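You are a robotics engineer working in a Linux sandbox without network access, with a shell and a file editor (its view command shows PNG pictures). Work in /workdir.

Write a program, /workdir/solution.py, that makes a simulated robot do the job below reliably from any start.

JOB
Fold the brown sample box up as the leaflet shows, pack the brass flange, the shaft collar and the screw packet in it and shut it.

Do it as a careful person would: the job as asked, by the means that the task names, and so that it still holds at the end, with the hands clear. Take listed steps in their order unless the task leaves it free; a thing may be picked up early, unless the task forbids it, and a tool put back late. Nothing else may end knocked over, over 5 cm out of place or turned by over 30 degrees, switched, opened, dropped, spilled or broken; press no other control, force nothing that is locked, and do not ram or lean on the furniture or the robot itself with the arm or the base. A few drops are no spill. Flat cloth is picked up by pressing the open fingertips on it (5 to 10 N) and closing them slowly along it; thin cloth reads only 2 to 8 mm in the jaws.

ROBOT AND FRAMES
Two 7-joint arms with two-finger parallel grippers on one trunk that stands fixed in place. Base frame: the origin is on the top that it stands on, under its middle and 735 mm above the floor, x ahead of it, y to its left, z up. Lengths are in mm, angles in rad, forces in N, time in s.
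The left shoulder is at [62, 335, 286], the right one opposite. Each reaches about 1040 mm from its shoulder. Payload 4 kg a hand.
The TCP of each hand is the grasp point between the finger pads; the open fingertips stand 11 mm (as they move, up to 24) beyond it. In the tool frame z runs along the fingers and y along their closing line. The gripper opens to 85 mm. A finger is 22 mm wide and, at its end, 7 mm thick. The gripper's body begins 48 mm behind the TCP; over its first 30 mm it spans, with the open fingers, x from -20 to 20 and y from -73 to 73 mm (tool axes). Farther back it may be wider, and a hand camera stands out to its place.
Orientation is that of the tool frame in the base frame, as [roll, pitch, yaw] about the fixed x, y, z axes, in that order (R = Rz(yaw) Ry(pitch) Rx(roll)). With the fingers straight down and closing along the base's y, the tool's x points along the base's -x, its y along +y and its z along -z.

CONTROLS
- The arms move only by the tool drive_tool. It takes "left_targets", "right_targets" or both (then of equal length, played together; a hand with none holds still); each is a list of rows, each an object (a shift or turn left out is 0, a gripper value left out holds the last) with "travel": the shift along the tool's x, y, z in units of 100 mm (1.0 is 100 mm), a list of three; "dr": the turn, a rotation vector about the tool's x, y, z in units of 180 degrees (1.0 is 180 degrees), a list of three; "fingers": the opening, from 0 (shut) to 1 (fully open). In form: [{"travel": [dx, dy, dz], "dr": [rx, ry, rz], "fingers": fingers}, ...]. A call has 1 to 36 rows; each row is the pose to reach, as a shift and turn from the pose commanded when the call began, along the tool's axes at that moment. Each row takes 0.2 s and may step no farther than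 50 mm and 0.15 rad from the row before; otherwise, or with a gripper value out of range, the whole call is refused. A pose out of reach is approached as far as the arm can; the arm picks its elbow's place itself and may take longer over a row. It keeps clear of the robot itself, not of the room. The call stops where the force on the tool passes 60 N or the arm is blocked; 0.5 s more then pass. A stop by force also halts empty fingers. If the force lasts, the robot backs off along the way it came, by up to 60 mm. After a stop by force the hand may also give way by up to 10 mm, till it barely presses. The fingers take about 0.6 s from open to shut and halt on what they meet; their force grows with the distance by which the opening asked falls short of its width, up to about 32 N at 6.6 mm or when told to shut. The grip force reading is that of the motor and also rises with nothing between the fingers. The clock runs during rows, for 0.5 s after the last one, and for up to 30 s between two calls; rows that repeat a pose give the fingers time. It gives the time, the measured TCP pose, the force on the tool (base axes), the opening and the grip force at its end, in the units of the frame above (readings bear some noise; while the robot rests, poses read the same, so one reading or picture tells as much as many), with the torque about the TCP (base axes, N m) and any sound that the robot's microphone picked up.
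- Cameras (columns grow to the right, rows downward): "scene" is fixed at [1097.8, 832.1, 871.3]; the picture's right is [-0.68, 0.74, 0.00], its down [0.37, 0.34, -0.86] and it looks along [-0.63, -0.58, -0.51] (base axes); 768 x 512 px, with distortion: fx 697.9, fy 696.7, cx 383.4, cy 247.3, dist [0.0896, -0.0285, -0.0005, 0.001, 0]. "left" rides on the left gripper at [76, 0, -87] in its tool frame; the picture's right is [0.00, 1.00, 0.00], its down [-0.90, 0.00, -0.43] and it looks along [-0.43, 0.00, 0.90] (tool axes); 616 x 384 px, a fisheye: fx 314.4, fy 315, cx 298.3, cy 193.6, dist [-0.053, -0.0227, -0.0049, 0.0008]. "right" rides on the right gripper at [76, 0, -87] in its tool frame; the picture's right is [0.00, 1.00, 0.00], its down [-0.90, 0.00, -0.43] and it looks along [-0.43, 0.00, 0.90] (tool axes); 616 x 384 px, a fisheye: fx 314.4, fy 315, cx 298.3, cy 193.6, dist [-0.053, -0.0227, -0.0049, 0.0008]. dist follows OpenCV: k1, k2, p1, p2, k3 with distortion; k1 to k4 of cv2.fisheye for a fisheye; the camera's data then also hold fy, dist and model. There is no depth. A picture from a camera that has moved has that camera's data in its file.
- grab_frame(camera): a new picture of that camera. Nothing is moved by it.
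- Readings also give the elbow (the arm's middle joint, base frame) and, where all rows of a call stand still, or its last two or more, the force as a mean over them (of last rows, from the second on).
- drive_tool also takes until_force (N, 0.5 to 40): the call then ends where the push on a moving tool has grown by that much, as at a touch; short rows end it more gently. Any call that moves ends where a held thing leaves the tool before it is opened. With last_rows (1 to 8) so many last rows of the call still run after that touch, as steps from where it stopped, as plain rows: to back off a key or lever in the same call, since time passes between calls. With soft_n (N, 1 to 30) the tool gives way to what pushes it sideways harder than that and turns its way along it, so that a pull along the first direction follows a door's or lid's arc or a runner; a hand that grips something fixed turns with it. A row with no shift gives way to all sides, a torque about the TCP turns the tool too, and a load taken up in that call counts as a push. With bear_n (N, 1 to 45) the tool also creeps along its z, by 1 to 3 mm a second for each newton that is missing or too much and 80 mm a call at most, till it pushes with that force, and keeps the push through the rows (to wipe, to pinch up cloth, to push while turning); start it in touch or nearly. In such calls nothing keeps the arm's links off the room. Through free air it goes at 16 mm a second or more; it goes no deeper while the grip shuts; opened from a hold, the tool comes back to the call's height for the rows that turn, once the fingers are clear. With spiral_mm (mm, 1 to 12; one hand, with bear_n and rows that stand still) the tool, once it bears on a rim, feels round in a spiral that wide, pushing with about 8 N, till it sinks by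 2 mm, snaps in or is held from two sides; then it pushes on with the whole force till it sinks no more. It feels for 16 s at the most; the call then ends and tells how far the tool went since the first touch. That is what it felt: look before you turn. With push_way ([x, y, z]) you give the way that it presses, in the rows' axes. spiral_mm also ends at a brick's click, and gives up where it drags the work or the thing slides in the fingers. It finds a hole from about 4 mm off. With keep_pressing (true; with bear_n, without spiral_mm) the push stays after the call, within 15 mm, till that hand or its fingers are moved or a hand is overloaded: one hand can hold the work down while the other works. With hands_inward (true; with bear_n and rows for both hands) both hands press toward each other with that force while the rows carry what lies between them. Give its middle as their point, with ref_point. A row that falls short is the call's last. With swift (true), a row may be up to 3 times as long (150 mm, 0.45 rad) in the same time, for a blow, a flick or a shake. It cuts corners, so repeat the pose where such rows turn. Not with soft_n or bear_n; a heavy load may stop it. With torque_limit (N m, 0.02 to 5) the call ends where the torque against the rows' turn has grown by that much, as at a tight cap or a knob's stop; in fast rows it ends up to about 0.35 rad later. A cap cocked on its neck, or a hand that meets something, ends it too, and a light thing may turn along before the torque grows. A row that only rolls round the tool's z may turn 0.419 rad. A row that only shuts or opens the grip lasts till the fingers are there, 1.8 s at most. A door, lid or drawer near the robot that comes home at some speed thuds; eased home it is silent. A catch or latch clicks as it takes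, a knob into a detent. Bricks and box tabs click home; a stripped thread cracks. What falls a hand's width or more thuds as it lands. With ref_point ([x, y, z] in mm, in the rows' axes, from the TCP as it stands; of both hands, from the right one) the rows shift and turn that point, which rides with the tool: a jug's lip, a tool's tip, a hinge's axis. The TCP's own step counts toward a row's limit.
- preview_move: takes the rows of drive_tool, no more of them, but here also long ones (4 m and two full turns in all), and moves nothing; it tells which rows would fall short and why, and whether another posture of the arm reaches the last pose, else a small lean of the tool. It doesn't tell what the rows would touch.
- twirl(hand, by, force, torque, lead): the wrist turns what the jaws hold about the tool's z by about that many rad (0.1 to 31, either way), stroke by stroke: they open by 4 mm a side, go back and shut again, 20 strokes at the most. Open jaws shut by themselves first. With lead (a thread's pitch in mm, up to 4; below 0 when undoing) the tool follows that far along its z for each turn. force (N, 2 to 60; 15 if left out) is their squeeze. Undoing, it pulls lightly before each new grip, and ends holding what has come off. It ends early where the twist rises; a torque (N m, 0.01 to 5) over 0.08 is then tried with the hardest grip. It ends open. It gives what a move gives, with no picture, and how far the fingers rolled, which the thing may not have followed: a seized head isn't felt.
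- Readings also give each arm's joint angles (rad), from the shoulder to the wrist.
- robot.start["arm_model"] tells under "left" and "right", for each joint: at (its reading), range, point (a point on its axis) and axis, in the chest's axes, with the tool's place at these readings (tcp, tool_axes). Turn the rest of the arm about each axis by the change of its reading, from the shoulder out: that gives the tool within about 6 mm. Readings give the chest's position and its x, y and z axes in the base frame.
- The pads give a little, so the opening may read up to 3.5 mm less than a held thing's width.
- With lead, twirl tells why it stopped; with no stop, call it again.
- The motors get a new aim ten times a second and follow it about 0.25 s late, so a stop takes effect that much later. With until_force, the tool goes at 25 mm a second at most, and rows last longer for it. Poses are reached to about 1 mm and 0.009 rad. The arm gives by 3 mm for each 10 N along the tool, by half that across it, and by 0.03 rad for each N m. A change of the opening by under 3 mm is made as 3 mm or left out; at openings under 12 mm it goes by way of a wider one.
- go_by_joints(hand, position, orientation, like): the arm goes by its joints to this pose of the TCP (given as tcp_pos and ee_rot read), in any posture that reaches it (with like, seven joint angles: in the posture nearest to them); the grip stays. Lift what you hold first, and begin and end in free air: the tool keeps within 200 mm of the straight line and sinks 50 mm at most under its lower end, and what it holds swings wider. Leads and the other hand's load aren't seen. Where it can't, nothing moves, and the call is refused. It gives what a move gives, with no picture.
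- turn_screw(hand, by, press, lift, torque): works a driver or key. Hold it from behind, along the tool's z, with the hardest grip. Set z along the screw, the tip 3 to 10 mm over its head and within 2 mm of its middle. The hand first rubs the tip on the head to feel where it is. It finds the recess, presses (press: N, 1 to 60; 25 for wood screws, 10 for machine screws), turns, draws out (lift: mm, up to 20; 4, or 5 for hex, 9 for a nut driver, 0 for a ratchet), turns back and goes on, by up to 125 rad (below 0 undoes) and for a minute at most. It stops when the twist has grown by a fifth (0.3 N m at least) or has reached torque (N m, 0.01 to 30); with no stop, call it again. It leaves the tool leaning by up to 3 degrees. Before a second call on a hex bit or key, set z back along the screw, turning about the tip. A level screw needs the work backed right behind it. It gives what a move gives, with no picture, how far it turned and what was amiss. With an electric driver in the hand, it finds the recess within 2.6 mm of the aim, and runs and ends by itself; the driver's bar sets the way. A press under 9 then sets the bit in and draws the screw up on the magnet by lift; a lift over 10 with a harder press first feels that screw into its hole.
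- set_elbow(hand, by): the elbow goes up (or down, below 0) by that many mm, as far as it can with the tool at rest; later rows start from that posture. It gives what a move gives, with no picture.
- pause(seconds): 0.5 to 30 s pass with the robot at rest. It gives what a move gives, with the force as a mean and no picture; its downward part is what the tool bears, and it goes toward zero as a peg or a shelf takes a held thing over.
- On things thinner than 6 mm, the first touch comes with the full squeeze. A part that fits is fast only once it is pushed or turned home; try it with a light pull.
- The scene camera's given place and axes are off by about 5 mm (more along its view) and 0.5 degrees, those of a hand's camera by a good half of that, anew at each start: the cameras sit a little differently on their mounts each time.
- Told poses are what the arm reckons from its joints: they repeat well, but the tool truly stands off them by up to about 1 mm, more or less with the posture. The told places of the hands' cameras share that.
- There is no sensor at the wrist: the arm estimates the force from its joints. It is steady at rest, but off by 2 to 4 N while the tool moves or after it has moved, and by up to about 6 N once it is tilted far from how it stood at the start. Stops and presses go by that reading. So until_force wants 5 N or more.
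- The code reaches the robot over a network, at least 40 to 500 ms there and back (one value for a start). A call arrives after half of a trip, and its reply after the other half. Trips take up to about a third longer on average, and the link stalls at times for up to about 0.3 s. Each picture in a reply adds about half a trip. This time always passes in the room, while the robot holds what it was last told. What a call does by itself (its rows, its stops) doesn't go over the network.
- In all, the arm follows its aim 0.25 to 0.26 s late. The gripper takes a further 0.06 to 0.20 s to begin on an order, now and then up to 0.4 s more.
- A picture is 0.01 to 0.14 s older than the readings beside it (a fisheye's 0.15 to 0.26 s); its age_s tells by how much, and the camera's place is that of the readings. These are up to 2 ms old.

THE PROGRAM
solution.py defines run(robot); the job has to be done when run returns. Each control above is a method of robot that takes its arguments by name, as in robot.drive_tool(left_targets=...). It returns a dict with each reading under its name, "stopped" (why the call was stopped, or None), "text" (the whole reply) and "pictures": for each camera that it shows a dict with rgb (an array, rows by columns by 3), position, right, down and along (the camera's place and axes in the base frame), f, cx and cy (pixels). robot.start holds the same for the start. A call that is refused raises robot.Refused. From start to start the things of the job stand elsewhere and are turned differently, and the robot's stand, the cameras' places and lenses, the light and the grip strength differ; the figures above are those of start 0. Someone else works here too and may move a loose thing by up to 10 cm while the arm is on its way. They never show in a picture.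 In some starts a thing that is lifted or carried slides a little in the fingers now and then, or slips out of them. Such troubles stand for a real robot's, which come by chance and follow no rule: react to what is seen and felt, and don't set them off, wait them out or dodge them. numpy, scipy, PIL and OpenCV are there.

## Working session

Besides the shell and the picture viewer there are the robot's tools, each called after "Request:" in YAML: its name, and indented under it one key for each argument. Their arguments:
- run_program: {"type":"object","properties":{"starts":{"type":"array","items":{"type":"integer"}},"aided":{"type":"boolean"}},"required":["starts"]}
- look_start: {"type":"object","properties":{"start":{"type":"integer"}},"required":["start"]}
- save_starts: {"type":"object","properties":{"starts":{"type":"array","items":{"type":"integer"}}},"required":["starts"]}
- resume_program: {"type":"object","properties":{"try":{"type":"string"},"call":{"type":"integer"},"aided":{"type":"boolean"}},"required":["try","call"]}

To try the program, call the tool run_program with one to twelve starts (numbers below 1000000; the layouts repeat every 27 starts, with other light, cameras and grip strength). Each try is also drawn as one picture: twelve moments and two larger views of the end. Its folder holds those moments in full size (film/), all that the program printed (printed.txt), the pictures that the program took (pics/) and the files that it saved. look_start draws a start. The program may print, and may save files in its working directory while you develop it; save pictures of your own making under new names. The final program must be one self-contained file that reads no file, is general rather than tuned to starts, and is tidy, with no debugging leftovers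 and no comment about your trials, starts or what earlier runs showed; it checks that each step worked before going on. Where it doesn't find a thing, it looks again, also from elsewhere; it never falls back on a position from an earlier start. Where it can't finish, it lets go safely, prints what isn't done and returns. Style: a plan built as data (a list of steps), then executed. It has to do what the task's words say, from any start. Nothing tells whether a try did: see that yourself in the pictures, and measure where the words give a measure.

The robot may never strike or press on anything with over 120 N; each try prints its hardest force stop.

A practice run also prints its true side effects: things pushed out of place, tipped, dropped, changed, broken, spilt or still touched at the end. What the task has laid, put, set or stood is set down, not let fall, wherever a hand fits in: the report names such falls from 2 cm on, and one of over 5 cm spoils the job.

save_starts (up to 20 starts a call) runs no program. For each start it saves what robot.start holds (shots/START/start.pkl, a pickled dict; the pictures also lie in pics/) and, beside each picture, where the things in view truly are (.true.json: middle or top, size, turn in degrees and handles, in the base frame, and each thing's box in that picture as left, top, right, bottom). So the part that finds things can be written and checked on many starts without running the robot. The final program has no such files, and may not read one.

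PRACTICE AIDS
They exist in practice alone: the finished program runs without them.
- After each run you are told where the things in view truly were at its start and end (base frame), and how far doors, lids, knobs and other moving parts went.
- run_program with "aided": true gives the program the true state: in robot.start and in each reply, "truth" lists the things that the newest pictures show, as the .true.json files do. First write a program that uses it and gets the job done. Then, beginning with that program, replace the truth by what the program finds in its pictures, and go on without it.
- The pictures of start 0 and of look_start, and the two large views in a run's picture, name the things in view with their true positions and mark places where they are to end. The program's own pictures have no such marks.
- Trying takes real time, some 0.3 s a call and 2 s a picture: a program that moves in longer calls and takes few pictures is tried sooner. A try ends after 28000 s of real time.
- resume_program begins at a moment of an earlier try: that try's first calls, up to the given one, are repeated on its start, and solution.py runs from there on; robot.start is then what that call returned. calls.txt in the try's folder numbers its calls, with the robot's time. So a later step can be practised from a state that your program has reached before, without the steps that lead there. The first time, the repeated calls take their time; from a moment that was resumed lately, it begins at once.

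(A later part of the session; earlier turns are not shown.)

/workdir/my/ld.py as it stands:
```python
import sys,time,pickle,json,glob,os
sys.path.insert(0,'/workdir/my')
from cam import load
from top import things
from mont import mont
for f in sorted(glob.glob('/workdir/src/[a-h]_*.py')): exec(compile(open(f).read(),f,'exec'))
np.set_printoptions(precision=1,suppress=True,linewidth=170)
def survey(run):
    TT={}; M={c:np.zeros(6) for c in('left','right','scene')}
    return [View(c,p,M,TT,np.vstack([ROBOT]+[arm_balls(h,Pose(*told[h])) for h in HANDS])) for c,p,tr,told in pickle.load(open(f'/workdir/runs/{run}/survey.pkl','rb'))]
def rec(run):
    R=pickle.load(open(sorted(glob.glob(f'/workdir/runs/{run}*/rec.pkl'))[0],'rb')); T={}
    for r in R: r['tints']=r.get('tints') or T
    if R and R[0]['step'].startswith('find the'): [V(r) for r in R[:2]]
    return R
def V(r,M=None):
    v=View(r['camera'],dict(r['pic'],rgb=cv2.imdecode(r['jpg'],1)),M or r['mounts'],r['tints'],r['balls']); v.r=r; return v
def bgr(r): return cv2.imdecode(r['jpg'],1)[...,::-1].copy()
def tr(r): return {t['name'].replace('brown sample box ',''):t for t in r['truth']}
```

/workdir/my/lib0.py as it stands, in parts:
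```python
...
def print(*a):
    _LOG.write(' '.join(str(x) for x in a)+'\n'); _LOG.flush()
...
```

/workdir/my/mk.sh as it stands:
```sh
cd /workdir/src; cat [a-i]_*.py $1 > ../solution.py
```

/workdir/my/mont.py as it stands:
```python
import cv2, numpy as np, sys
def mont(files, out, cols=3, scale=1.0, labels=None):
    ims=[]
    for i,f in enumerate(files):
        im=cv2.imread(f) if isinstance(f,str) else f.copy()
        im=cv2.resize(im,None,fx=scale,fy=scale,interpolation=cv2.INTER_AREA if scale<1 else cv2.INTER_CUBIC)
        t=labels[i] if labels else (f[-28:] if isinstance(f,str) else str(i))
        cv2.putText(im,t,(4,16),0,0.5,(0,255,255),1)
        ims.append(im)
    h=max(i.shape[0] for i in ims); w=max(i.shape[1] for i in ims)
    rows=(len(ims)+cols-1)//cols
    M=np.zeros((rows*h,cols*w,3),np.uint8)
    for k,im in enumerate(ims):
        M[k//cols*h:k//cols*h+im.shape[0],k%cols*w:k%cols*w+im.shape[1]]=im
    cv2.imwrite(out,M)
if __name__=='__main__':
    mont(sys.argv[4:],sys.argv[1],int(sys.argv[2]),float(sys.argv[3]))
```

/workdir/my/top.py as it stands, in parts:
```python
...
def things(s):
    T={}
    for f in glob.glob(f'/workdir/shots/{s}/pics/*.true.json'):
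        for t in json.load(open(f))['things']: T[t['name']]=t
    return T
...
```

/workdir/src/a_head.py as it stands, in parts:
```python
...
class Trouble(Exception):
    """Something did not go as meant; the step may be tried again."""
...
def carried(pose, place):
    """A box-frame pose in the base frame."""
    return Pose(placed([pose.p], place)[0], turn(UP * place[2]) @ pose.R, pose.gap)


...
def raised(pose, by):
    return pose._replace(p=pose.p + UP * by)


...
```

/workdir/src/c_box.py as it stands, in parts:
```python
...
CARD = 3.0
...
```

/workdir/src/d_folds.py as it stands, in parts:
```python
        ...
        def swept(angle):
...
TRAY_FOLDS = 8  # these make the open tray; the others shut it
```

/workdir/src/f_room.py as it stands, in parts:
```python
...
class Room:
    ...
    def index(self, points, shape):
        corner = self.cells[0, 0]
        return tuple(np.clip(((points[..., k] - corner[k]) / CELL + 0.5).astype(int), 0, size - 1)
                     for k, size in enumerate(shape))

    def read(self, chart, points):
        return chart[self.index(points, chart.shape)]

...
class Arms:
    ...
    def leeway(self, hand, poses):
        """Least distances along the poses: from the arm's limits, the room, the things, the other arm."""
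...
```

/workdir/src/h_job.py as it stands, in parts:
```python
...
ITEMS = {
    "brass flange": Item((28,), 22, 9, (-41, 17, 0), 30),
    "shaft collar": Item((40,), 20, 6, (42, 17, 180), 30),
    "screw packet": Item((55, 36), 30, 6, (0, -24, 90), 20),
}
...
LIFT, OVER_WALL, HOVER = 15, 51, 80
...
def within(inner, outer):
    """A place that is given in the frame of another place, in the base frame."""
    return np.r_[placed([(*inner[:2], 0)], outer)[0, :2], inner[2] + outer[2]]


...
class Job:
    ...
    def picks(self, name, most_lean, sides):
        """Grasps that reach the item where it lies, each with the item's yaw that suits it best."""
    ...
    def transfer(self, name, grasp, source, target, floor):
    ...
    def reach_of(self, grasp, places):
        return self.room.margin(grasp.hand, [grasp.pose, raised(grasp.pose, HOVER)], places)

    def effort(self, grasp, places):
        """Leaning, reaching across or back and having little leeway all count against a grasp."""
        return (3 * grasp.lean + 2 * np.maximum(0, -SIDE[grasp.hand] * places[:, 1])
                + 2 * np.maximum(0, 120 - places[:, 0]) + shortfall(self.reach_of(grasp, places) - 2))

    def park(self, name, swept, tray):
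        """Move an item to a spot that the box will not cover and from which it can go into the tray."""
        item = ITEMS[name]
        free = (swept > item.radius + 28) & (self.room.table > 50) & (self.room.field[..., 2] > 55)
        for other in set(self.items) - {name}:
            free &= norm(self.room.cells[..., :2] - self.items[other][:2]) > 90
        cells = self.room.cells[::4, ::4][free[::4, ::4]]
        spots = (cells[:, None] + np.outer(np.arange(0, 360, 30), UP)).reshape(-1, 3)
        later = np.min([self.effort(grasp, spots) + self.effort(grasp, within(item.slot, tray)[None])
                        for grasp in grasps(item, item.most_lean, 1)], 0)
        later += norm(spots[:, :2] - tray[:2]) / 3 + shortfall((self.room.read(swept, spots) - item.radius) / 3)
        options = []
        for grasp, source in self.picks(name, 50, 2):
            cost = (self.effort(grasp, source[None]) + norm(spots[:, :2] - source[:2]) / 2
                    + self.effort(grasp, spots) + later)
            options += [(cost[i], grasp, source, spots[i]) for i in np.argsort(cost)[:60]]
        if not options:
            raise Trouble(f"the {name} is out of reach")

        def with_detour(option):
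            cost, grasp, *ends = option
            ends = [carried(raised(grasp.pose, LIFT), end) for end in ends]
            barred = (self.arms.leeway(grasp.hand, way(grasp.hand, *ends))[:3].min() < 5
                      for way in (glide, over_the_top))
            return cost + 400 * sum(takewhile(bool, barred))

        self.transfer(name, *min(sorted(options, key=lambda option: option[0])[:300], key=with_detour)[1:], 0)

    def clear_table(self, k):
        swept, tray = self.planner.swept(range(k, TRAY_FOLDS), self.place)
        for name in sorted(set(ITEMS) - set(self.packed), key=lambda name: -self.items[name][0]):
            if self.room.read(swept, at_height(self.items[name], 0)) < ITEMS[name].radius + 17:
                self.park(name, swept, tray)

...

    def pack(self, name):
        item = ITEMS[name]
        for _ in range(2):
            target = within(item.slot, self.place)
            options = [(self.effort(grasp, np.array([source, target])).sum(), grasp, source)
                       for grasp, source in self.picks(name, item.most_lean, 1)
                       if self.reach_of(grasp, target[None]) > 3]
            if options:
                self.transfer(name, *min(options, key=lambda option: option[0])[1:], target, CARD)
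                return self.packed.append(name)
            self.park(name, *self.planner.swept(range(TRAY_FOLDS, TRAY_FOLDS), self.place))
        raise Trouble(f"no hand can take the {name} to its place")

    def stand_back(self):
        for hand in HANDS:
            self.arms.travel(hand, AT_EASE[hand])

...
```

```bash
cd /workdir/my; V=1 python mock.py 16 | tail -8 | cut -c1-330; python - <<'E'
import sys; sys.argv=sys.argv[:1]
exec(open('/workdir/my/ld.py').read())
print({k:v['centre'] for k,v in things(16).items() if k in ITEMS})
E
```

```text
16: <fla r lean20 [ 120 -180]> drag drag slide [220  20  10] <fla r lean20 box> <col r lean30 box>
   FAIL right load 8 [  23 -194   24] b130 r284 roll20 lean30 [ 30  41 146 372] -> [225 114  24] b90 r416 roll100 lean30 [ 48  50  11 136] direct [ 36 -41 -10 136] other [350 330 126] 7.5s

   FAIL right load 8 [  23 -194   24] b130 r284 roll20 lean30 [ 30  41 146 373] -> [225 114  24] b90 r416 roll100 lean30 [ 48  50  11 140] direct [ 36 -41 -10 140] other [347 531 309] 8.4s
 !! pack the shaft collar no free way for the right hand | high 31 173 1266 52 29s
{'brass flange': [89.0, -27.0, 9.0], 'shaft collar': [17.0, -191.0, 9.0], 'screw packet': [171.0, 336.0, 9.0]}
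```

```bash
cd /workdir/src; python - <<'E'
s=open('h_job.py').read()
old=s[s.index('        def with_detour(option):'):s.index('    def clear_table')]
new='''        def with_detour(option):
            barred = (self.carrying_leeway(way, *option[1:])[:3].min() < 5 for way in (glide, over_the_top))
            return option[0] + 400 * sum(takewhile(bool, barred))

        self.transfer(name, *min(sorted(options, key=lambda option: option[0])[:300], key=with_detour)[1:], 0)

'''
s=s.replace(old,new)
s=s.replace('''    def park(self''','''    def carrying_leeway(self, way, grasp, source, target):
        ends = [carried(raised(grasp.pose, LIFT), end) for end in (source, target)]
        return self.arms.leeway(grasp.hand, way(grasp.hand, *ends))

    def park(self''')
old=s[s.index('    def pack(self'):s.index('    def stand_back')]
new='''    def pack(self, name):
        """Take an item to its place in the tray, by way of a handier spot where it lies awkwardly."""
        item, target = ITEMS[name], within(ITEMS[name].slot, self.place)
        for needed in (0, -999):
            options = [(self.effort(grasp, np.array([source, target])).sum(), grasp, source)
                       for grasp, source in self.picks(name, item.most_lean, 1)
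                       if self.reach_of(grasp, target[None]) > 3
                       and self.carrying_leeway(glide, grasp, source, target)[:2].min() > needed]
            if options:
                self.transfer(name, *min(options, key=lambda option: option[0])[1:], target, CARD)
                return self.packed.append(name)
            self.park(name, *self.planner.swept(range(TRAY_FOLDS, TRAY_FOLDS), self.place))
        raise Trouble(f"no hand can take the {name} to its place")

'''
s=s.replace(old,new)
open('h_job.py','w').write(s)
E
cd ../my; (python mock.py 15 2 12 22 26 1 3 4 6 7 8 0 5 > /tmp/m1.txt & python mock.py 16 18 9 10 11 13 14 17 19 20 21 23 24 25 > /tmp/m2.txt; wait; cat /tmp/m1.txt /tmp/m2.txt | sed 's/ slide \[[^]]*\]/ s/g; s/<[^>]*box>/B/g; s/ ([0-9]*s)//g; s/ drag/d/g; s/lean//g' | cut -c1-220)
```

```text
15: <col l 40 [420 340]> <fla l 40 [ 220 -160]>dddddd s s B B B s | high 32 334 2545 91 41s
2: <col l 10 [420 340]> <fla l 40 [ 120 -100]>d s s B B B s | high 32 286 2239 81 54s
12: <fla l 0 [320 180]> <col l 20 [220 180]>ddd s B B <pac r 30 [ 400 -220]> B s | high 306 294 2194 84 56s
22: <col l 10 [400 340]>d s B B B s | high 63 256 2022 76 29s
26: <col l 20 [420 340]> <fla l 30 [ 20 200]> s B B B s | high 32 257 2071 76 44s
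1: <col r 10 [ 240 -200]> <pac l 20 [240 500]>d s s B B B s | high 33 276 2001 81 24s
3: <pac l 20 [240 500]> <fla r 20 [ 240 -280]> s s B B B s | high 31 268 1906 79 18s
4: <col r 10 [ 240 -220]>d s s B B B s | high 31 265 1892 79 15s
6: <fla r 0 [ 220 -540]> <col r 30 [ 220 -360]> s s B B B s | high 28 270 1923 79 20s
7: <col r 10 [ 240 -220]> <pac l 30 [240 500]>d s s B B B s | high 33 273 1988 81 21s
8: <fla r 10 [ 240 -460]> <pac l 10 [240 220]> <col r 30 [ 160 -520]> s s B B B s | high 28 279 2032 81 23s
0: <col r 20 [ 240 -540]> <fla r 30 [ 140 -540]>d s s B B <pac l 40 [220 100]> B s | high 31 286 2158 83 26s
5: <fla r 10 [ 240 -440]> <pac l 20 [240 500]>d s s B B B s | high 29 274 1947 81 17s
16: <fla r 20 [ 120 -180]>dd s B B <pac l 30 [240 500]> B s | high 31 276 2005 80 21s
18: <col l 0 [400 340]> <fla l 20 [ 40 160]> <pac r 40 [ 160 -540]>ddd s B B <pac r 10 [ 160 -540]> B s | high 309 306 2272 86 68s
9: <pac l 30 [240 500]> <fla r 10 [ 240 -220]>d s s B B B s | high 28 275 1897 81 21s
10: <fla r 30 [ 220 -540]> <col r 40 [ 120 -540]> s s B B B s | high 31 267 1959 79 24s
11: <pac l 40 [240 500]>d s s B B B s | high 31 266 1963 79 21s
13: <pac l 40 [240 500]> <fla r 10 [ 240 -220]> s s B B B s | high 30 268 1955 79 19s
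14: <fla r 10 [ 240 -440]> <col r 10 [ 240 -540]> s s B B <pac l 40 [240 120]> B s | high 28 279 1903 81 21s
17: <col r 10 [ 240 -220]> <pac l 30 [240 500]>d s s B B B s | high 32 277 1951 81 16s
19: <col r 20 [ 240 -540]> <fla r 40 [ 140 -540]>ddd s s B B B s | high 32 294 2238 85 21s
20: <fla r 10 [ 240 -440]> <col r 20 [ 240 -540]> <pac l 30 [220 240]> s s B B B s | high 28 280 1906 81 21s
21: <col r 0 [ 240 -540]> <pac l 30 [240 500]>d s s B B B s | high 30 275 1975 81 20s
23: <fla r 30 [ 220 -360]> <col r 20 [ 240 -460]> s s B B B s | high 31 266 1823 79 18s
24: <fla r 0 [ 240 -540]> <col r 20 [ 220 -360]> s s B B B s | high 28 266 1815 79 17s
25: <col r 40 [ 220 -360]> <fla l 20 [100 160]> s s B B B s | high 31 267 1780 79 19s
```

```bash
cd /workdir; sed -i 's/^TRIES=2/TRIES=4/' src/dev.py; sh my/mk.sh dev.py; python -c "import solution"; rm -f log.txt
```

```text
(no output)
```

Request:
run_program:
  starts: [29,39,49,45,43,27,40,46]
  aided: true

```text
start 29: the program ran to its end; ended at 886 s after 361 calls; force stops 1, the hardest at 60 N; side effects: none; picture: runs/071_start29/film.png
truly, at the start (base frame, mm): brown sample box middle [140.0, 100.0, 2.0], turned -108.0 degrees; brass flange middle [140.0, 266.0, 9.0], turned -169.0 degrees; brown sample box inside top [141.0, 99.0, 3.0], turned -108.0 degrees; shaft collar middle [258.0, 243.0, 9.0], turned 76.0 degrees; screw packet middle [27.0, -156.0, 9.0], turned 79.0 degrees; brown sample box lid flap middle [366.0, 26.0, 2.0], turned to 0.0 degrees (shut 90.0, open 0.0); brown sample box lid middle [295.0, 49.0, 2.0], turned to -0.0 degrees (shut 90.0, open 0.0); brown sample box left lid wing middle [325.0, 133.0, 2.0], turned to 0.0 degrees (shut 90.0, open 0.0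); brown sample box right lid wing middle [270.0, -36.0, 2.0], turned to 0.0 degrees (shut 90.0, open 0.0); brown sample box back wall middle [220.0, 74.0, 2.0], turned to -0.0 degrees (shut 90.0, open 0.0); brown sample box left back ear middle [250.0, 168.0, 2.0], turned to 0.0 degrees (shut 90.0, open 0.0); brown sample box right back ear middle [189.0, -20.0, 2.0], turned to 0.0 degrees (shut 90.0, open 0.0); brown sample box left side middle [170.0, 194.0, 2.0], turned to -0.0 degrees (shut 90.0, open 0.0); brown sample box right side middle [109.0, 6.0, 2.0], turned to -0.0 degrees (shut 90.0, open 0.0); brown sample box front wall middle [60.0, 126.0, 2.0], turned to -0.0 degrees (shut 90.0, open 0.0); brown sample box left front ear middle [88.0, 221.0, 2.0], turned to -0.0 degrees (shut 90.0, open 0.0)
truly, at the end (base frame, mm): brown sample box middle [259.0, 110.0, 2.0], turned 169.0 degrees; brass flange middle [379.0, 378.0, 9.0], turned -34.0 degrees; brown sample box inside top [259.0, 108.0, 3.0], turned 169.0 degrees; shaft collar middle [282.0, 401.0, 9.0], turned 121.0 degrees; screw packet middle [27.0, -156.0, 9.0], turned 79.0 degrees; brown sample box wall top middle [270.0, 168.0, 46.0], turned to 93.4 degrees (shut 90.0, open 0.0); brown sample box left side middle [334.0, 96.0, 24.0], turned to 91.6 degrees (shut 90.0, open 0.0); brown sample box left back ear middle [297.0, 42.0, 23.0], turned to 86.8 degrees (shut 90.0, open 0.0); brown sample box inner wall middle [269.0, 164.0, 24.0], turned to 85.7 degrees (shut 90.0, open 0.0); brown sample box front wall middle [270.0, 171.0, 24.0], turned to 89.4 degrees (shut 90.0, open 0.0); brown sample box right back ear middle [198.0, 61.0, 23.0], turned to 87.9 degrees (shut 90.0, open 0.0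); brown sample box right side middle [184.0, 124.0, 24.0], turned to 91.1 degrees (shut 90.0, open 0.0); brown sample box back wall middle [243.0, 27.0, 2.0], turned to 0.5 degrees (shut 90.0, open 0.0); brown sample box lid middle [229.0, -50.0, 2.0], turned to -0.6 degrees (shut 90.0, open 0.0); brown sample box left lid wing middle [315.0, -69.0, 2.0], turned to 0.3 degrees (shut 90.0, open 0.0); brown sample box right lid wing middle [141.0, -36.0, 2.0], turned to 0.9 degrees (shut 90.0, open 0.0)
truly, parts that move: brown sample box lid flap turns from 90 (shut) to 0 (open) degrees: 0 at the start, 0 to 0.3 on the way, 0.2 at the end; brown sample box lid turns from 90 (shut) to 0 (open) degrees: -0 at the start, -1.5 to 0.1 on the way, -0.6 at the end; brown sample box left lid wing turns from 90 (shut) to 0 (open) degrees: 0 at the start, 0 to 0.4 on the way, 0.3 at the end; brown sample box right lid wing turns from 90 (shut) to 0 (open) degrees: 0 at the start, 0 to 1 on the way, 0.9 at the end; brown sample box back wall turns from 90 (shut) to 0 (open) degrees: -0 at the start, -2 to 0.6 on the way, 0.5 at the end; brown sample box left back ear turns from 90 (shut) to 0 (open) degrees: 0 at the start, -55.1 to 164 on the way, 86.8 at the end; brown sample box right back ear turns from 90 (shut) to 0 (open) degrees: 0 at the start, -50.7 to 165.7 on the way, 87.9 at the end; brown sample box left side turns from 90 (shut) to 0 (open) degrees: -0 at the start, -0 to 153.4 on the way, 91.6 at the end
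Trying to fold the inner wall: the left hand was stopped: stopped in row 6 (right hand): the force on the tool passed its limit at 60 N (the readings are from after the stop); the commanded pose is now the measured one.
Trying to fold the inner wall: the box is not to be seen.
Trying to fold the inner wall: the box is not to be seen.
Trying to fold the inner wall: the box is not to be seen.
Not done: fold the inner wall; pack the brass flange; pack the shaft collar; pack the screw packet; fold the right lid wing; fold the left lid wing; fold the lid flap; fold the lid's crease; fold the lid; take the hands away

start 39: the program ran to its end; ended at 815 s after 375 calls; force stops 0; side effects: none; picture: runs/071_start39/film.png
truly, at the start (base frame, mm): brown sample box middle [57.0, -186.0, 2.0], turned -88.0 degrees; brass flange middle [186.0, -14.0, 9.0], turned 20.0 degrees; brown sample box inside top [58.0, -186.0, 3.0], turned -88.0 degrees; shaft collar middle [81.0, -37.0, 9.0], turned -78.0 degrees; screw packet middle [23.0, -464.0, 9.0], turned -78.0 degrees; leaflet middle [322.0, -548.0, 133.0], turned -77.0 degrees; brown sample box left lid wing middle [219.0, -92.0, 2.0], turned to 0.0 degrees (shut 90.0, open 0.0); brown sample box lid flap middle [294.0, -178.0, 2.0], turned to 0.0 degrees (shut 90.0, open 0.0); brown sample box lid middle [220.0, -180.0, 2.0], turned to -0.0 degrees (shut 90.0, open 0.0); brown sample box left back ear middle [137.0, -84.0, 2.0], turned to 0.0 degrees (shut 90.0, open 0.0); brown sample box back wall middle [141.0, -183.0, 2.0], turned to -0.0 degrees (shut 90.0, open 0.0); brown sample box right lid wing middle [226.0, -269.0, 2.0], turned to 0.0 degrees (shut 90.0, open 0.0); brown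 sample box left side middle [53.0, -87.0, 2.0], turned to -0.0 degrees (shut 90.0, open 0.0)
truly, at the end (base frame, mm): brown sample box middle [131.0, -38.0, 2.0], turned -177.0 degrees; brass flange middle [231.0, -40.0, 9.0], turned -44.0 degrees; brown sample box inside top [131.0, -40.0, 3.0], turned -177.0 degrees; shaft collar middle [221.0, 180.0, 9.0], turned -63.0 degrees; screw packet middle [-35.0, -392.0, 9.0], turned -157.0 degrees; brown sample box left lid wing middle [229.0, -198.0, 2.0], turned to 0.4 degrees (shut 90.0, open 0.0); brown sample box left back ear middle [185.0, -94.0, 23.0], turned to 87.1 degrees (shut 90.0, open 0.0); brown sample box left side middle [207.0, -33.0, 24.0], turned to 91.5 degrees (shut 90.0, open 0.0); brown sample box wall top middle [128.0, 21.0, 46.0], turned to 93.4 degrees (shut 90.0, open 0.0); brown sample box lid middle [141.0, -201.0, 2.0], turned to -0.0 degrees (shut 90.0, open 0.0); brown sample box back wall middle [136.0, -122.0, 2.0], turned to 0.0 degrees (shut 90.0, open 0.0); brown sample box front wall middle [128.0, 24.0, 24.0], turned to 89.4 degrees (shut 90.0, open 0.0); brown sample box inner wall middle [128.0, 17.0, 24.0], turned to 85.7 degrees (shut 90.0, open 0.0); brown sample box lid flap middle [145.0, -275.0, 2.0], turned to 0.4 degrees (shut 90.0, open 0.0); brown sample box right back ear middle [84.0, -100.0, 24.0], turned to 87.8 degrees (shut 90.0, open 0.0); brown sample box right side middle [55.0, -42.0, 24.0], turned to 90.7 degrees (shut 90.0, open 0.0)
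truly, parts that move: brown sample box left lid wing turns from 90 (shut) to 0 (open) degrees: 0 at the start, 0 to 0.5 on the way, 0.4 at the end; brown sample box lid flap turns from 90 (shut) to 0 (open) degrees: 0 at the start, 0 to 0.5 on the way, 0.4 at the end; brown sample box lid turns from 90 (shut) to 0 (open) degrees: -0 at the start, -0.6 to 0.1 on the way, -0 at the end; brown sample box left back ear turns from 90 (shut) to 0 (open) degrees: 0 at the start, -57.8 to 165.5 on the way, 87.1 at the end; brown sample box back wall turns from 90 (shut) to 0 (open) degrees: -0 at the start, -1.4 to 0.3 on the way, 0 at the end; brown sample box right lid wing turns from 90 (shut) to 0 (open) degrees: 0 at the start, 0 to 0.6 on the way, 0.5 at the end; brown sample box left side turns from 90 (shut) to 0 (open) degrees: -0 at the start, -0 to 154.2 on the way, 91.5 at the end; brown sample box right back ear turns from 90 (shut) to 0 (open) degrees: 0 at the start, -58 to 166.7 on the way, 87.8 at the end
Trying to pack the brass flange: the box has been moved.
Trying to pack the brass flange: the screw packet is not to be seen.
Trying to pack the brass flange: the screw packet is not to be seen.
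Trying to pack the brass flange: the screw packet is not to be seen.
Not done: pack the brass flange; pack the shaft collar; pack the screw packet; fold the right lid wing; fold the left lid wing; fold the lid flap; fold the lid's crease; fold the lid; take the hands away

start 49: the program ran to its end; ended at 904 s after 422 calls; force stops 0; side effects: none; picture: runs/071_start49/film.png
truly, at the start (base frame, mm): brown sample box middle [132.0, -32.0, 2.0], turned -97.0 degrees; brass flange middle [8.0, 232.0, 9.0], turned -176.0 degrees; brown sample box inside top [134.0, -32.0, 3.0], turned -97.0 degrees; shaft collar middle [147.0, 130.0, 9.0], turned 36.0 degrees; screw packet middle [98.0, -224.0, 9.0], turned -134.0 degrees; brown sample box lid flap middle [368.0, -60.0, 2.0], turned to 0.0 degrees (shut 90.0, open 0.0); brown sample box lid middle [295.0, -51.0, 2.0], turned to -0.0 degrees (shut 90.0, open 0.0); brown sample box right lid wing middle [287.0, -139.0, 2.0], turned to 0.0 degrees (shut 90.0, open 0.0); brown sample box left lid wing middle [308.0, 36.0, 2.0], turned to 0.0 degrees (shut 90.0, open 0.0); brown sample box back wall middle [216.0, -42.0, 2.0], turned to -0.0 degrees (shut 90.0, open 0.0); brown sample box right back ear middle [204.0, -140.0, 2.0], turned to 0.0 degrees (shut 90.0, open 0.0); brown sample box left back ear middle [227.0, 56.0, 2.0], turned to 0.0 degrees (shut 90.0, open 0.0); leaflet middle [338.0, -448.0, 133.0], turned -89.0 degrees; brown sample box left side middle [144.0, 66.0, 2.0], turned to -0.0 degrees (shut 90.0, open 0.0); brown sample box right side middle [121.0, -131.0, 2.0], turned to -0.0 degrees (shut 90.0, open 0.0)
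truly, at the end (base frame, mm): brown sample box middle [120.0, -79.0, 2.0], turned -53.0 degrees; brown sample box inside top [121.0, -78.0, 3.0], turned -53.0 degrees; leaflet middle [338.0, -448.0, 133.0], turned -89.0 degrees
truly, parts that move: brown sample box lid flap turns from 90 (shut) to 0 (open) degrees: 0 at the start, 0 to 136.8 on the way, 86 at the end; brown sample box lid turns from 90 (shut) to 0 (open) degrees: -0 at the start, -0.4 to 95.9 on the way, 93.5 at the end; brown sample box right lid wing turns from 90 (shut) to 0 (open) degrees: 0 at the start, 0 to 165.6 on the way, 89.7 at the end; brown sample box left lid wing turns from 90 (shut) to 0 (open) degrees: 0 at the start, 0 to 169.6 on the way, 89.6 at the end; brown sample box back wall turns from 90 (shut) to 0 (open) degrees: -0 at the start, -1.3 to 87.2 on the way, 87.2 at the end; brown sample box right back ear turns from 90 (shut) to 0 (open) degrees: 0 at the start, -61.2 to 166.9 on the way, 89.5 at the end; brown sample box left back ear turns from 90 (shut) to 0 (open) degrees: 0 at the start, -52.5 to 164.9 on the way, 89.4 at the end; brown sample box left side turns from 90 (shut) to 0 (open) degrees: -0 at the start, -0 to 152.6 on the way, 90.9 at the end
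Trying to fold the inner wall: the front wall stands at 52 degrees only.
The box is folded, packed and shut.

start 45: the program ran to its end; ended at 1218 s after 544 calls; force stops 0; side effects: none; picture: runs/071_start45/film.png
truly, at the start (base frame, mm): brown sample box middle [167.0, -32.0, 2.0], turned -94.0 degrees; brass flange middle [112.0, 118.0, 9.0], turned 113.0 degrees; brown sample box inside top [169.0, -32.0, 3.0], turned -94.0 degrees; shaft collar middle [292.0, 191.0, 9.0], turned -118.0 degrees; screw packet middle [99.0, -224.0, 9.0], turned -67.0 degrees; brown sample box right lid wing middle [326.0, -132.0, 2.0], turned to 0.0 degrees (shut 90.0, open 0.0); brown sample box lid flap middle [404.0, -49.0, 2.0], turned to 0.0 degrees (shut 90.0, open 0.0); brown sample box lid middle [330.0, -44.0, 2.0], turned to -0.0 degrees (shut 90.0, open 0.0); leaflet middle [361.0, -432.0, 133.0], turned -82.0 degrees; brown sample box right back ear middle [243.0, -137.0, 2.0], turned to 0.0 degrees (shut 90.0, open 0.0); brown sample box left lid wing middle [339.0, 44.0, 2.0], turned to 0.0 degrees (shut 90.0, open 0.0); brown sample box back wall middle [251.0, -38.0, 2.0], turned to -0.0 degrees (shut 90.0, open 0.0); brown sample box left back ear middle [258.0, 60.0, 2.0], turned to 0.0 degrees (shut 90.0, open 0.0); brown sample box right side middle [160.0, -131.0, 2.0], turned to -0.0 degrees (shut 90.0, open 0.0); brown sample box left side middle [174.0, 67.0, 2.0], turned to -0.0 degrees (shut 90.0, open 0.0)
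truly, at the end (base frame, mm): brown sample box middle [200.0, 167.0, 2.0], turned 27.0 degrees; brass flange middle [153.0, 162.0, 12.0], turned 92.0 degrees; brown sample box inside top [199.0, 169.0, 3.0], turned 27.0 degrees; shaft collar middle [227.0, 199.0, 12.0], turned -167.0 degrees; screw packet middle [199.0, -561.0, 9.0], turned 119.0 degrees; leaflet middle [361.0, -432.0, 133.0], turned -82.0 degrees; folded blue t-shirt middle [82.0, -864.0, 29.0], turned -89.0 degrees; folded blue t-shirt middle [90.0, -873.0, 9.0], turned -91.0 degrees; brown sample box right lid wing middle [202.0, 355.0, 2.0], turned to 0.1 degrees (shut 90.0, open 0.0); brown sample box right back ear middle [217.0, 244.0, 24.0], turned to 86.2 degrees (shut 90.0, open 0.0); brown sample box lid flap middle [90.0, 378.0, 2.0], turned to 0.1 degrees (shut 90.0, open 0.0); brown sample box lid middle [124.0, 312.0, 2.0], turned to -0.0 degrees (shut 90.0, open 0.0)
truly, parts that move: brown sample box right lid wing turns from 90 (shut) to 0 (open) degrees: 0 at the start, 0 to 0.1 on the way, 0.1 at the end; brown sample box lid flap turns from 90 (shut) to 0 (open) degrees: 0 at the start, 0 to 0.1 on the way, 0.1 at the end; brown sample box lid turns from 90 (shut) to 0 (open) degrees: -0 at the start, -0.2 to 0.2 on the way, -0 at the end; brown sample box right back ear turns from 90 (shut) to 0 (open) degrees: 0 at the start, -54 to 164.3 on the way, 86.2 at the end; brown sample box left lid wing turns from 90 (shut) to 0 (open) degrees: 0 at the start, 0 to 0.2 on the way, 0.1 at the end; brown sample box back wall turns from 90 (shut) to 0 (open) degrees: -0 at the start, -1.1 to 0.3 on the way, 0 at the end; brown sample box left back ear turns from 90 (shut) to 0 (open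) degrees: 0 at the start, -61.4 to 166.4 on the way, 87 at the end; brown sample box right side turns from 90 (shut) to 0 (open) degrees: -0 at the start, -0 to 153.1 on the way, 91 at the end
Trying to fold the left side: the right side stands at 8 degrees only.
Trying to pack the brass flange: the brass flange is not rightly in the fingers.
Trying to pack the brass flange: the box has been moved.
Trying to pack the screw packet: no free way for the right hand.
Trying to pack the screw packet: no free way for the right hand.
Trying to pack the screw packet: no free way for the right hand.
Trying to pack the screw packet: no free way for the right hand.
Not done: pack the screw packet; fold the right lid wing; fold the left lid wing; fold the lid flap; fold the lid's crease; fold the lid; take the hands away

start 43: the program ran to its end; ended at 671 s after 309 calls; force stops 0; side effects: sample flange on the floor; sample flange was dropped, not set down; brass flange was let fall 67 cm into its place; picture: runs/071_start43/film.png
truly, at the start (base frame, mm): brown sample box middle [149.0, 122.0, 2.0], turned 91.0 degrees; brass flange middle [89.0, -27.0, 9.0], turned -172.0 degrees; brown sample box inside top [147.0, 122.0, 3.0], turned 91.0 degrees; shaft collar middle [17.0, -191.0, 9.0], turned -44.0 degrees; screw packet middle [171.0, 336.0, 9.0], turned 13.0 degrees; brown sample box inner wall middle [284.0, 124.0, 2.0], turned to -0.0 degrees (shut 90.0, open 0.0); brown sample box wall top middle [259.0, 124.0, 2.0], turned to -0.0 degrees (shut 90.0, open 0.0); brown sample box front wall middle [233.0, 123.0, 2.0], turned to -0.0 degrees (shut 90.0, open 0.0); brown sample box left front ear middle [237.0, 24.0, 2.0], turned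 to -0.0 degrees (shut 90.0, open 0.0); brown sample box right front ear middle [234.0, 222.0, 2.0], turned to -0.0 degrees (shut 90.0, open 0.0); brown sample box left side middle [150.0, 23.0, 2.0], turned to -0.0 degrees (shut 90.0, open 0.0); brown sample box right side middle [147.0, 221.0, 2.0], turned to -0.0 degrees (shut 90.0, open 0.0)
truly, at the end (base frame, mm): brown sample box middle [238.0, -39.0, 2.0], turned 169.0 degrees; brass flange middle [339.0, -115.0, -726.0], turned -21.0 degrees; brown sample box inside top [238.0, -41.0, 3.0], turned 169.0 degrees; shaft collar middle [17.0, -191.0, 9.0], turned -44.0 degrees; screw packet middle [171.0, 336.0, 9.0], turned 13.0 degrees; brown sample box left back ear middle [276.0, -107.0, 23.0], turned to 86.7 degrees (shut 90.0, open 0.0); brown sample box left side middle [313.0, -54.0, 24.0], turned to 91.5 degrees (shut 90.0, open 0.0); brown sample box wall top middle [250.0, 18.0, 46.0], turned to 93.5 degrees (shut 90.0, open 0.0); brown sample box left lid wing middle [293.0, -219.0, 2.0], turned to 0.0 degrees (shut 90.0, open 0.0); brown sample box front wall middle [250.0, 22.0, 24.0], turned to 89.4 degrees (shut 90.0, open 0.0); brown sample box inner wall middle [249.0, 15.0, 24.0], turned to 85.6 degrees (shut 90.0, open 0.0); brown sample box back wall middle [222.0, -122.0, 2.0], turned to 0.0 degrees (shut 90.0, open 0.0); brown sample box right back ear middle [177.0, -88.0, 23.0], turned to 87.3 degrees (shut 90.0, open 0.0); brown sample box lid middle [207.0, -199.0, 2.0], turned to -0.0 degrees (shut 90.0, open 0.0); brown sample box right side middle [164.0, -24.0, 24.0], turned to 91.6 degrees (shut 90.0, open 0.0); brown sample box lid flap middle [192.0, -272.0, 2.0], turned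 to 0.1 degrees (shut 90.0, open 0.0)
truly, parts that move: brown sample box inner wall turns from 90 (shut) to 0 (open) degrees: -0 at the start, -1.3 to 125 on the way, 85.6 at the end; brown sample box wall top turns from 90 (shut) to 0 (open) degrees: -0 at the start, -0 to 95.8 on the way, 93.5 at the end; brown sample box front wall turns from 90 (shut) to 0 (open) degrees: -0 at the start, -0.7 to 90.7 on the way, 89.4 at the end; brown sample box left front ear turns from 90 (shut) to 0 (open) degrees: -0 at the start, -62.1 to 166.1 on the way, 89.6 at the end; brown sample box right front ear turns from 90 (shut) to 0 (open) degrees: -0 at the start, -57.2 to 165.5 on the way, 89.6 at the end; brown sample box left side turns from 90 (shut) to 0 (open) degrees: -0 at the start, -0 to 155.5 on the way, 91.5 at the end; brown sample box right side turns from 90 (shut) to 0 (open) degrees: -0 at the start, -0 to 154 on the way, 91.6 at the end; brown sample box left back ear turns from 90 (shut) to 0 (open) degrees: 0 at the start, -62.1 to 166.9 on the way, 86.7 at the end
Trying to pack the brass flange: the brass flange is not rightly in the fingers.
Trying to pack the brass flange: the box has been moved.
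Trying to pack the brass flange: the brass flange is not to be seen.
Trying to pack the brass flange: the brass flange is not to be seen.
Not done: pack the brass flange; pack the shaft collar; pack the screw packet; fold the right lid wing; fold the left lid wing; fold the lid flap; fold the lid's crease; fold the lid; take the hands away

start 27: the program ran to its end; ended at 556 s after 253 calls; force stops 0; side effects: none; picture: runs/071_start27/film.png
truly, at the start (base frame, mm): brown sample box middle [169.0, -12.0, 2.0], turned 122.0 degrees; brass flange middle [93.0, -225.0, 9.0], turned 13.0 degrees; brown sample box inside top [168.0, -13.0, 3.0], turned 122.0 degrees; shaft collar middle [222.0, -222.0, 9.0], turned 97.0 degrees; screw packet middle [59.0, 241.0, 9.0], turned -3.0 degrees; brown sample box inner wall middle [284.0, 59.0, 2.0], turned to -0.0 degrees (shut 90.0, open 0.0); brown sample box wall top middle [263.0, 46.0, 2.0], turned to -0.0 degrees (shut 90.0, open 0.0); brown sample box left front ear middle [295.0, -51.0, 2.0], turned to -0.0 degrees (shut 90.0, open 0.0); brown sample box front wall middle [241.0, 32.0, 2.0], turned to -0.0 degrees (shut 90.0, open 0.0); brown sample box right front ear middle [191.0, 118.0, 2.0], turned to -0.0 degrees (shut 90.0, open 0.0); brown sample box left side middle [222.0, -97.0, 2.0], turned to -0.0 degrees (shut 90.0, open 0.0)
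truly, at the end (base frame, mm): brown sample box middle [270.0, -43.0, 8.0], turned 170.0 degrees; brass flange middle [261.0, -499.0, 9.0], turned 178.0 degrees; brown sample box inside top [270.0, -45.0, 9.0], turned 170.0 degrees; shaft collar middle [260.0, -400.0, 9.0], turned 37.0 degrees; screw packet middle [59.0, 241.0, 9.0], turned -3.0 degrees; brown sample box back wall middle [255.0, -126.0, 11.0], turned to 0.1 degrees (shut 90.0, open 0.0); brown sample box inner wall middle [292.0, 91.0, 3.0], turned to 0.0 degrees (shut 90.0, open 0.0); brown sample box wall top middle [288.0, 65.0, 4.0], turned to 0.0 degrees (shut 90.0, open 0.0); brown sample box left front ear middle [379.0, 20.0, 5.0], turned to -38.3 degrees (shut 90.0, open 0.0); brown sample box front wall middle [284.0, 40.0, 5.0], turned to -0.0 degrees (shut 90.0, open 0.0); brown sample box right back ear middle [163.0, -109.0, 18.0], turned to 0.2 degrees (shut 90.0, open 0.0); brown sample box right side middle [177.0, -27.0, 15.0], turned to -42.6 degrees (shut 90.0, open 0.0); brown sample box left side middle [348.0, -56.0, 12.0], turned to 89.7 degrees (shut 90.0, open 0.0); brown sample box left back ear middle [350.0, -136.0, 11.0], turned to -38.4 degrees (shut 90.0, open 0.0); brown sample box lid middle [242.0, -204.0, 14.0], turned to 0.1 degrees (shut 90.0, open 0.0); brown sample box right lid wing middle [157.0, -191.0, 35.0], turned to 0.0 degrees (shut 90.0, open 0.0)
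truly, parts that move: brown sample box inner wall turns from 90 (shut) to 0 (open) degrees: -0 at the start, -0 to -0 on the way, 0 at the end; brown sample box wall top turns from 90 (shut) to 0 (open) degrees: -0 at the start, -0 to -0 on the way, 0 at the end; brown sample box left front ear turns from 90 (shut) to 0 (open) degrees: -0 at the start, -68.1 to -0 on the way, -38.3 at the end; brown sample box front wall turns from 90 (shut) to 0 (open) degrees: -0 at the start, -0 to 0.2 on the way, -0 at the end; brown sample box right front ear turns from 90 (shut) to 0 (open) degrees: -0 at the start, -0 to 0.5 on the way, 0.5 at the end; brown sample box left side turns from 90 (shut) to 0 (open) degrees: -0 at the start, -0 to 157.4 on the way, 89.7 at the end; brown sample box right side turns from 90 (shut) to 0 (open) degrees: -0 at the start, -91.9 to 0.4 on the way, -42.6 at the end; brown sample box left back ear turns from 90 (shut) to 0 (open) degrees: 0 at the start, -68.1 to 0.2 on the way, -38.4 at the end
Trying to fold the left side: the box is not to be seen.
Trying to fold the left side: the box is not to be seen.
Trying to fold the left side: the box is not to be seen.
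Trying to fold the left side: the box is not to be seen.
Not done: fold the left side; fold the right front ear; fold the left front ear; fold the right back ear; fold the left back ear; fold the front wall; fold the inner wall; pack the brass flange; pack the shaft collar; pack the screw packet; fold the right lid wing; fold the left lid wing; fold the lid flap; fold the lid's crease; fold the lid; take the hands away

start 40: the program ran to its end; ended at 1462 s after 716 calls; force stops 1, the hardest at 64 N; side effects: none; picture: runs/071_start40/film.png
truly, at the start (base frame, mm): brown sample box middle [193.0, 44.0, 2.0], turned 75.0 degrees; brass flange middle [202.0, -171.0, 9.0], turned -125.0 degrees; brown sample box inside top [191.0, 44.0, 3.0], turned 75.0 degrees; shaft collar middle [33.0, -203.0, 9.0], turned 30.0 degrees; screw packet middle [210.0, 239.0, 9.0], turned 148.0 degrees; brown sample box right front ear middle [303.0, 116.0, 2.0], turned to -0.0 degrees (shut 90.0, open 0.0); brown sample box right side middle [219.0, 139.0, 2.0], turned to -0.0 degrees (shut 90.0, open 0.0); brown sample box inner wall middle [324.0, 8.0, 2.0], turned to -0.0 degrees (shut 90.0, open 0.0); brown sample box wall top middle [299.0, 15.0, 2.0], turned to -0.0 degrees (shut 90.0, open 0.0); brown sample box front wall middle [274.0, 21.0, 2.0], turned to -0.0 degrees (shut 90.0, open 0.0); brown sample box left front ear middle [250.0, -75.0, 2.0], turned to -0.0 degrees (shut 90.0, open 0.0); brown sample box right back ear middle [138.0, 161.0, 2.0], turned to 0.0 degrees (shut 90.0, open 0.0); brown sample box left side middle [167.0, -52.0, 2.0], turned to -0.0 degrees (shut 90.0, open 0.0); brown sample box back wall middle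 [112.0, 66.0, 2.0], turned to -0.0 degrees (shut 90.0, open 0.0); brown sample box right lid wing middle [56.0, 173.0, 2.0], turned to 0.0 degrees (shut 90.0, open 0.0)
truly, at the end (base frame, mm): brown sample box middle [187.0, -174.0, 2.0], turned 16.0 degrees; brass flange middle [142.0, -170.0, 12.0], turned -154.0 degrees; brown sample box inside top [186.0, -173.0, 3.0], turned 16.0 degrees; shaft collar middle [221.0, -147.0, 12.0], turned 151.0 degrees; screw packet middle [193.0, -199.0, 12.0], turned 15.0 degrees; brown sample box lid flap middle [170.0, -117.0, 152.0], turned to 62.5 degrees (shut 90.0, open 0.0); brown sample box right lid wing middle [238.0, -89.0, 90.0], turned to 89.2 degrees (shut 90.0, open 0.0); brown sample box right side middle [261.0, -153.0, 24.0], turned to 88.8 degrees (shut 90.0, open 0.0); brown sample box lid middle [163.0, -93.0, 90.0], turned to 52.4 degrees (shut 90.0, open 0.0); brown sample box right front ear middle [251.0, -223.0, 25.0], turned to 78.3 degrees (shut 90.0, open 0.0); brown sample box right back ear middle [220.0, -103.0, 24.0], turned to 87.5 degrees (shut 90.0, open 0.0); brown sample box inner wall middle [211.0, -262.0, 41.0], turned to 4.4 degrees (shut 90.0, open 0.0); brown sample box left lid wing middle [98.0, -128.0, 90.0], turned to 89.1 degrees (shut 90.0, open 0.0); brown sample box back wall middle [166.0, -100.0, 18.0], turned to 45.8 degrees (shut 90.0, open 0.0); brown sample box front wall middle [209.0, -254.0, 8.0], turned to 17.6 degrees (shut 90.0, open 0.0); brown sample box wall top middle [215.0, -274.0, 18.0], turned to 96.4 degrees (shut 90.0, open 0.0)
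truly, parts that move: brown sample box right front ear turns from 90 (shut) to 0 (open) degrees: -0 at the start, -48.4 to 168 on the way, 78.3 at the end; brown sample box right side turns from 90 (shut) to 0 (open) degrees: -0 at the start, -0 to 151.5 on the way, 88.8 at the end; brown sample box inner wall turns from 90 (shut) to 0 (open) degrees: -0 at the start, -27.2 to 71.5 on the way, 4.4 at the end; brown sample box wall top turns from 90 (shut) to 0 (open) degrees: -0 at the start, -0 to 160.9 on the way, 96.4 at the end; brown sample box front wall turns from 90 (shut) to 0 (open) degrees: -0 at the start, -1.6 to 90.6 on the way, 17.6 at the end; brown sample box left front ear turns from 90 (shut) to 0 (open) degrees: -0 at the start, -51.3 to 167 on the way, 78.3 at the end; brown sample box right back ear turns from 90 (shut) to 0 (open) degrees: 0 at the start, -48.4 to 164.9 on the way, 87.5 at the end; brown sample box left side turns from 90 (shut) to 0 (open) degrees: -0 at the start, -0 to 152.3 on the way, 88.8 at the end
Trying to fold the left side: the left side stands at 0 degrees only.
Trying to fold the front wall: the box has been moved.
Trying to fold the inner wall: the front wall stands at 53 degrees only.
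Trying to fold the inner wall: the front wall stands at 52 degrees only.
Trying to fold the inner wall: the right hand was stopped: stopped in row 3 (right hand): the force on the tool passed its limit at 64 N (the readings are from after the stop); the commanded pose is now the measured one.
Trying to fold the right lid wing: the right lid wing stands at -1 degrees only.
Trying to fold the lid: the box is not to be seen.
Trying to fold the lid: the box is not to be seen.
Trying to fold the lid: the box is not to be seen.
Trying to fold the lid: the box is not to be seen.
Not done: fold the lid; take the hands away

start 46: the program ran to its end; ended at 1507 s after 726 calls; force stops 0; side effects: none; picture: runs/071_start46/film.png
truly, at the start (base frame, mm): brown sample box middle [82.0, -190.0, 2.0], turned 95.0 degrees; brass flange middle [155.0, -334.0, 9.0], turned 129.0 degrees; brown sample box inside top [80.0, -190.0, 3.0], turned 95.0 degrees; shaft collar middle [251.0, -346.0, 9.0], turned 70.0 degrees; screw packet middle [238.0, 190.0, 9.0], turned 24.0 degrees; brown sample box inner wall middle [217.0, -178.0, 2.0], turned to 0.0 degrees (shut 90.0, open 0.0); brown sample box right front ear middle [160.0, -84.0, 2.0], turned to -0.0 degrees (shut 90.0, open 0.0); brown sample box wall top middle [192.0, -181.0, 2.0], turned to -0.0 degrees (shut 90.0, open 0.0); brown sample box front wall middle [166.0, -183.0, 2.0], turned to -0.0 degrees (shut 90.0, open 0.0); brown sample box left front ear middle [177.0, -281.0, 2.0], turned to -0.0 degrees (shut 90.0, open 0.0); brown sample box right side middle [74.0, -91.0, 2.0], turned to -0.0 degrees (shut 90.0, open 0.0)
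truly, at the end (base frame, mm): brown sample box middle [341.0, -215.0, 2.0], turned 39.0 degrees; brass flange middle [295.0, -230.0, 12.0], turned 93.0 degrees; brown sample box inside top [340.0, -214.0, 3.0], turned 39.0 degrees; shaft collar middle [363.0, -177.0, 12.0], turned -71.0 degrees; screw packet middle [353.0, -230.0, 12.0], turned -143.0 degrees; brown sample box lid flap middle [259.0, -113.0, 145.0], turned to 53.9 degrees (shut 90.0, open 0.0); brown sample box lid middle [266.0, -121.0, 77.0], turned to 38.4 degrees (shut 90.0, open 0.0); brown sample box right lid wing middle [331.0, -87.0, 86.0], turned to 89.5 degrees (shut 90.0, open 0.0); brown sample box left lid wing middle [219.0, -177.0, 86.0], turned to 89.4 degrees (shut 90.0, open 0.0); brown sample box right back ear middle [344.0, -137.0, 24.0], turned to 87.7 degrees (shut 90.0, open 0.0); brown sample box back wall middle [291.0, -152.0, 13.0], turned to 30.5 degrees (shut 90.0, open 0.0); brown sample box left back ear middle [265.0, -201.0, 24.0], turned to 87.7 degrees (shut 90.0, open 0.0); brown sample box right side middle [401.0, -168.0, 24.0], turned to 90.7 degrees (shut 90.0, open 0.0); brown sample box left side middle [282.0, -263.0, 24.0], turned to 90.8 degrees (shut 90.0, open 0.0); brown sample box inner wall middle [384.0, -269.0, 52.0], turned to 3.5 degrees (shut 90.0, open 0.0); brown sample box right front ear middle [416.0, -232.0, 24.0], turned to 87.8 degrees (shut 90.0, open 0.0)
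truly, parts that move: brown sample box inner wall turns from 90 (shut) to 0 (open) degrees: 0 at the start, -37.6 to 71.4 on the way, 3.5 at the end; brown sample box right front ear turns from 90 (shut) to 0 (open) degrees: -0 at the start, -61.1 to 163.8 on the way, 87.8 at the end; brown sample box wall top turns from 90 (shut) to 0 (open) degrees: -0 at the start, -0.1 to 155.1 on the way, 92.8 at the end; brown sample box front wall turns from 90 (shut) to 0 (open) degrees: -0 at the start, -0.1 to 90.6 on the way, 47.2 at the end; brown sample box left front ear turns from 90 (shut) to 0 (open) degrees: -0 at the start, -62 to 165.7 on the way, 87.7 at the end; brown sample box right side turns from 90 (shut) to 0 (open) degrees: -0 at the start, -0 to 155.2 on the way, 90.7 at the end; brown sample box left side turns from 90 (shut) to 0 (open) degrees: -0 at the start, -0 to 155.5 on the way, 90.8 at the end; brown sample box back wall turns from 90 (shut) to 0 (open) degrees: -0 at the start, -1.5 to 75.3 on the way, 30.5 at the end
Trying to fold the front wall: the box has been moved.
Trying to fold the front wall: the box has been moved.
Trying to fold the front wall: the box has been moved.
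Trying to fold the inner wall: the front wall stands at 53 degrees only.
Trying to fold the inner wall: the front wall stands at 38 degrees only.
Trying to fold the lid: the box is not to be seen.
Trying to fold the lid: the box is not to be seen.
Trying to fold the lid: the box is not to be seen.
Trying to fold the lid: the box is not to be seen.
Not done: fold the lid; take the hands away
```

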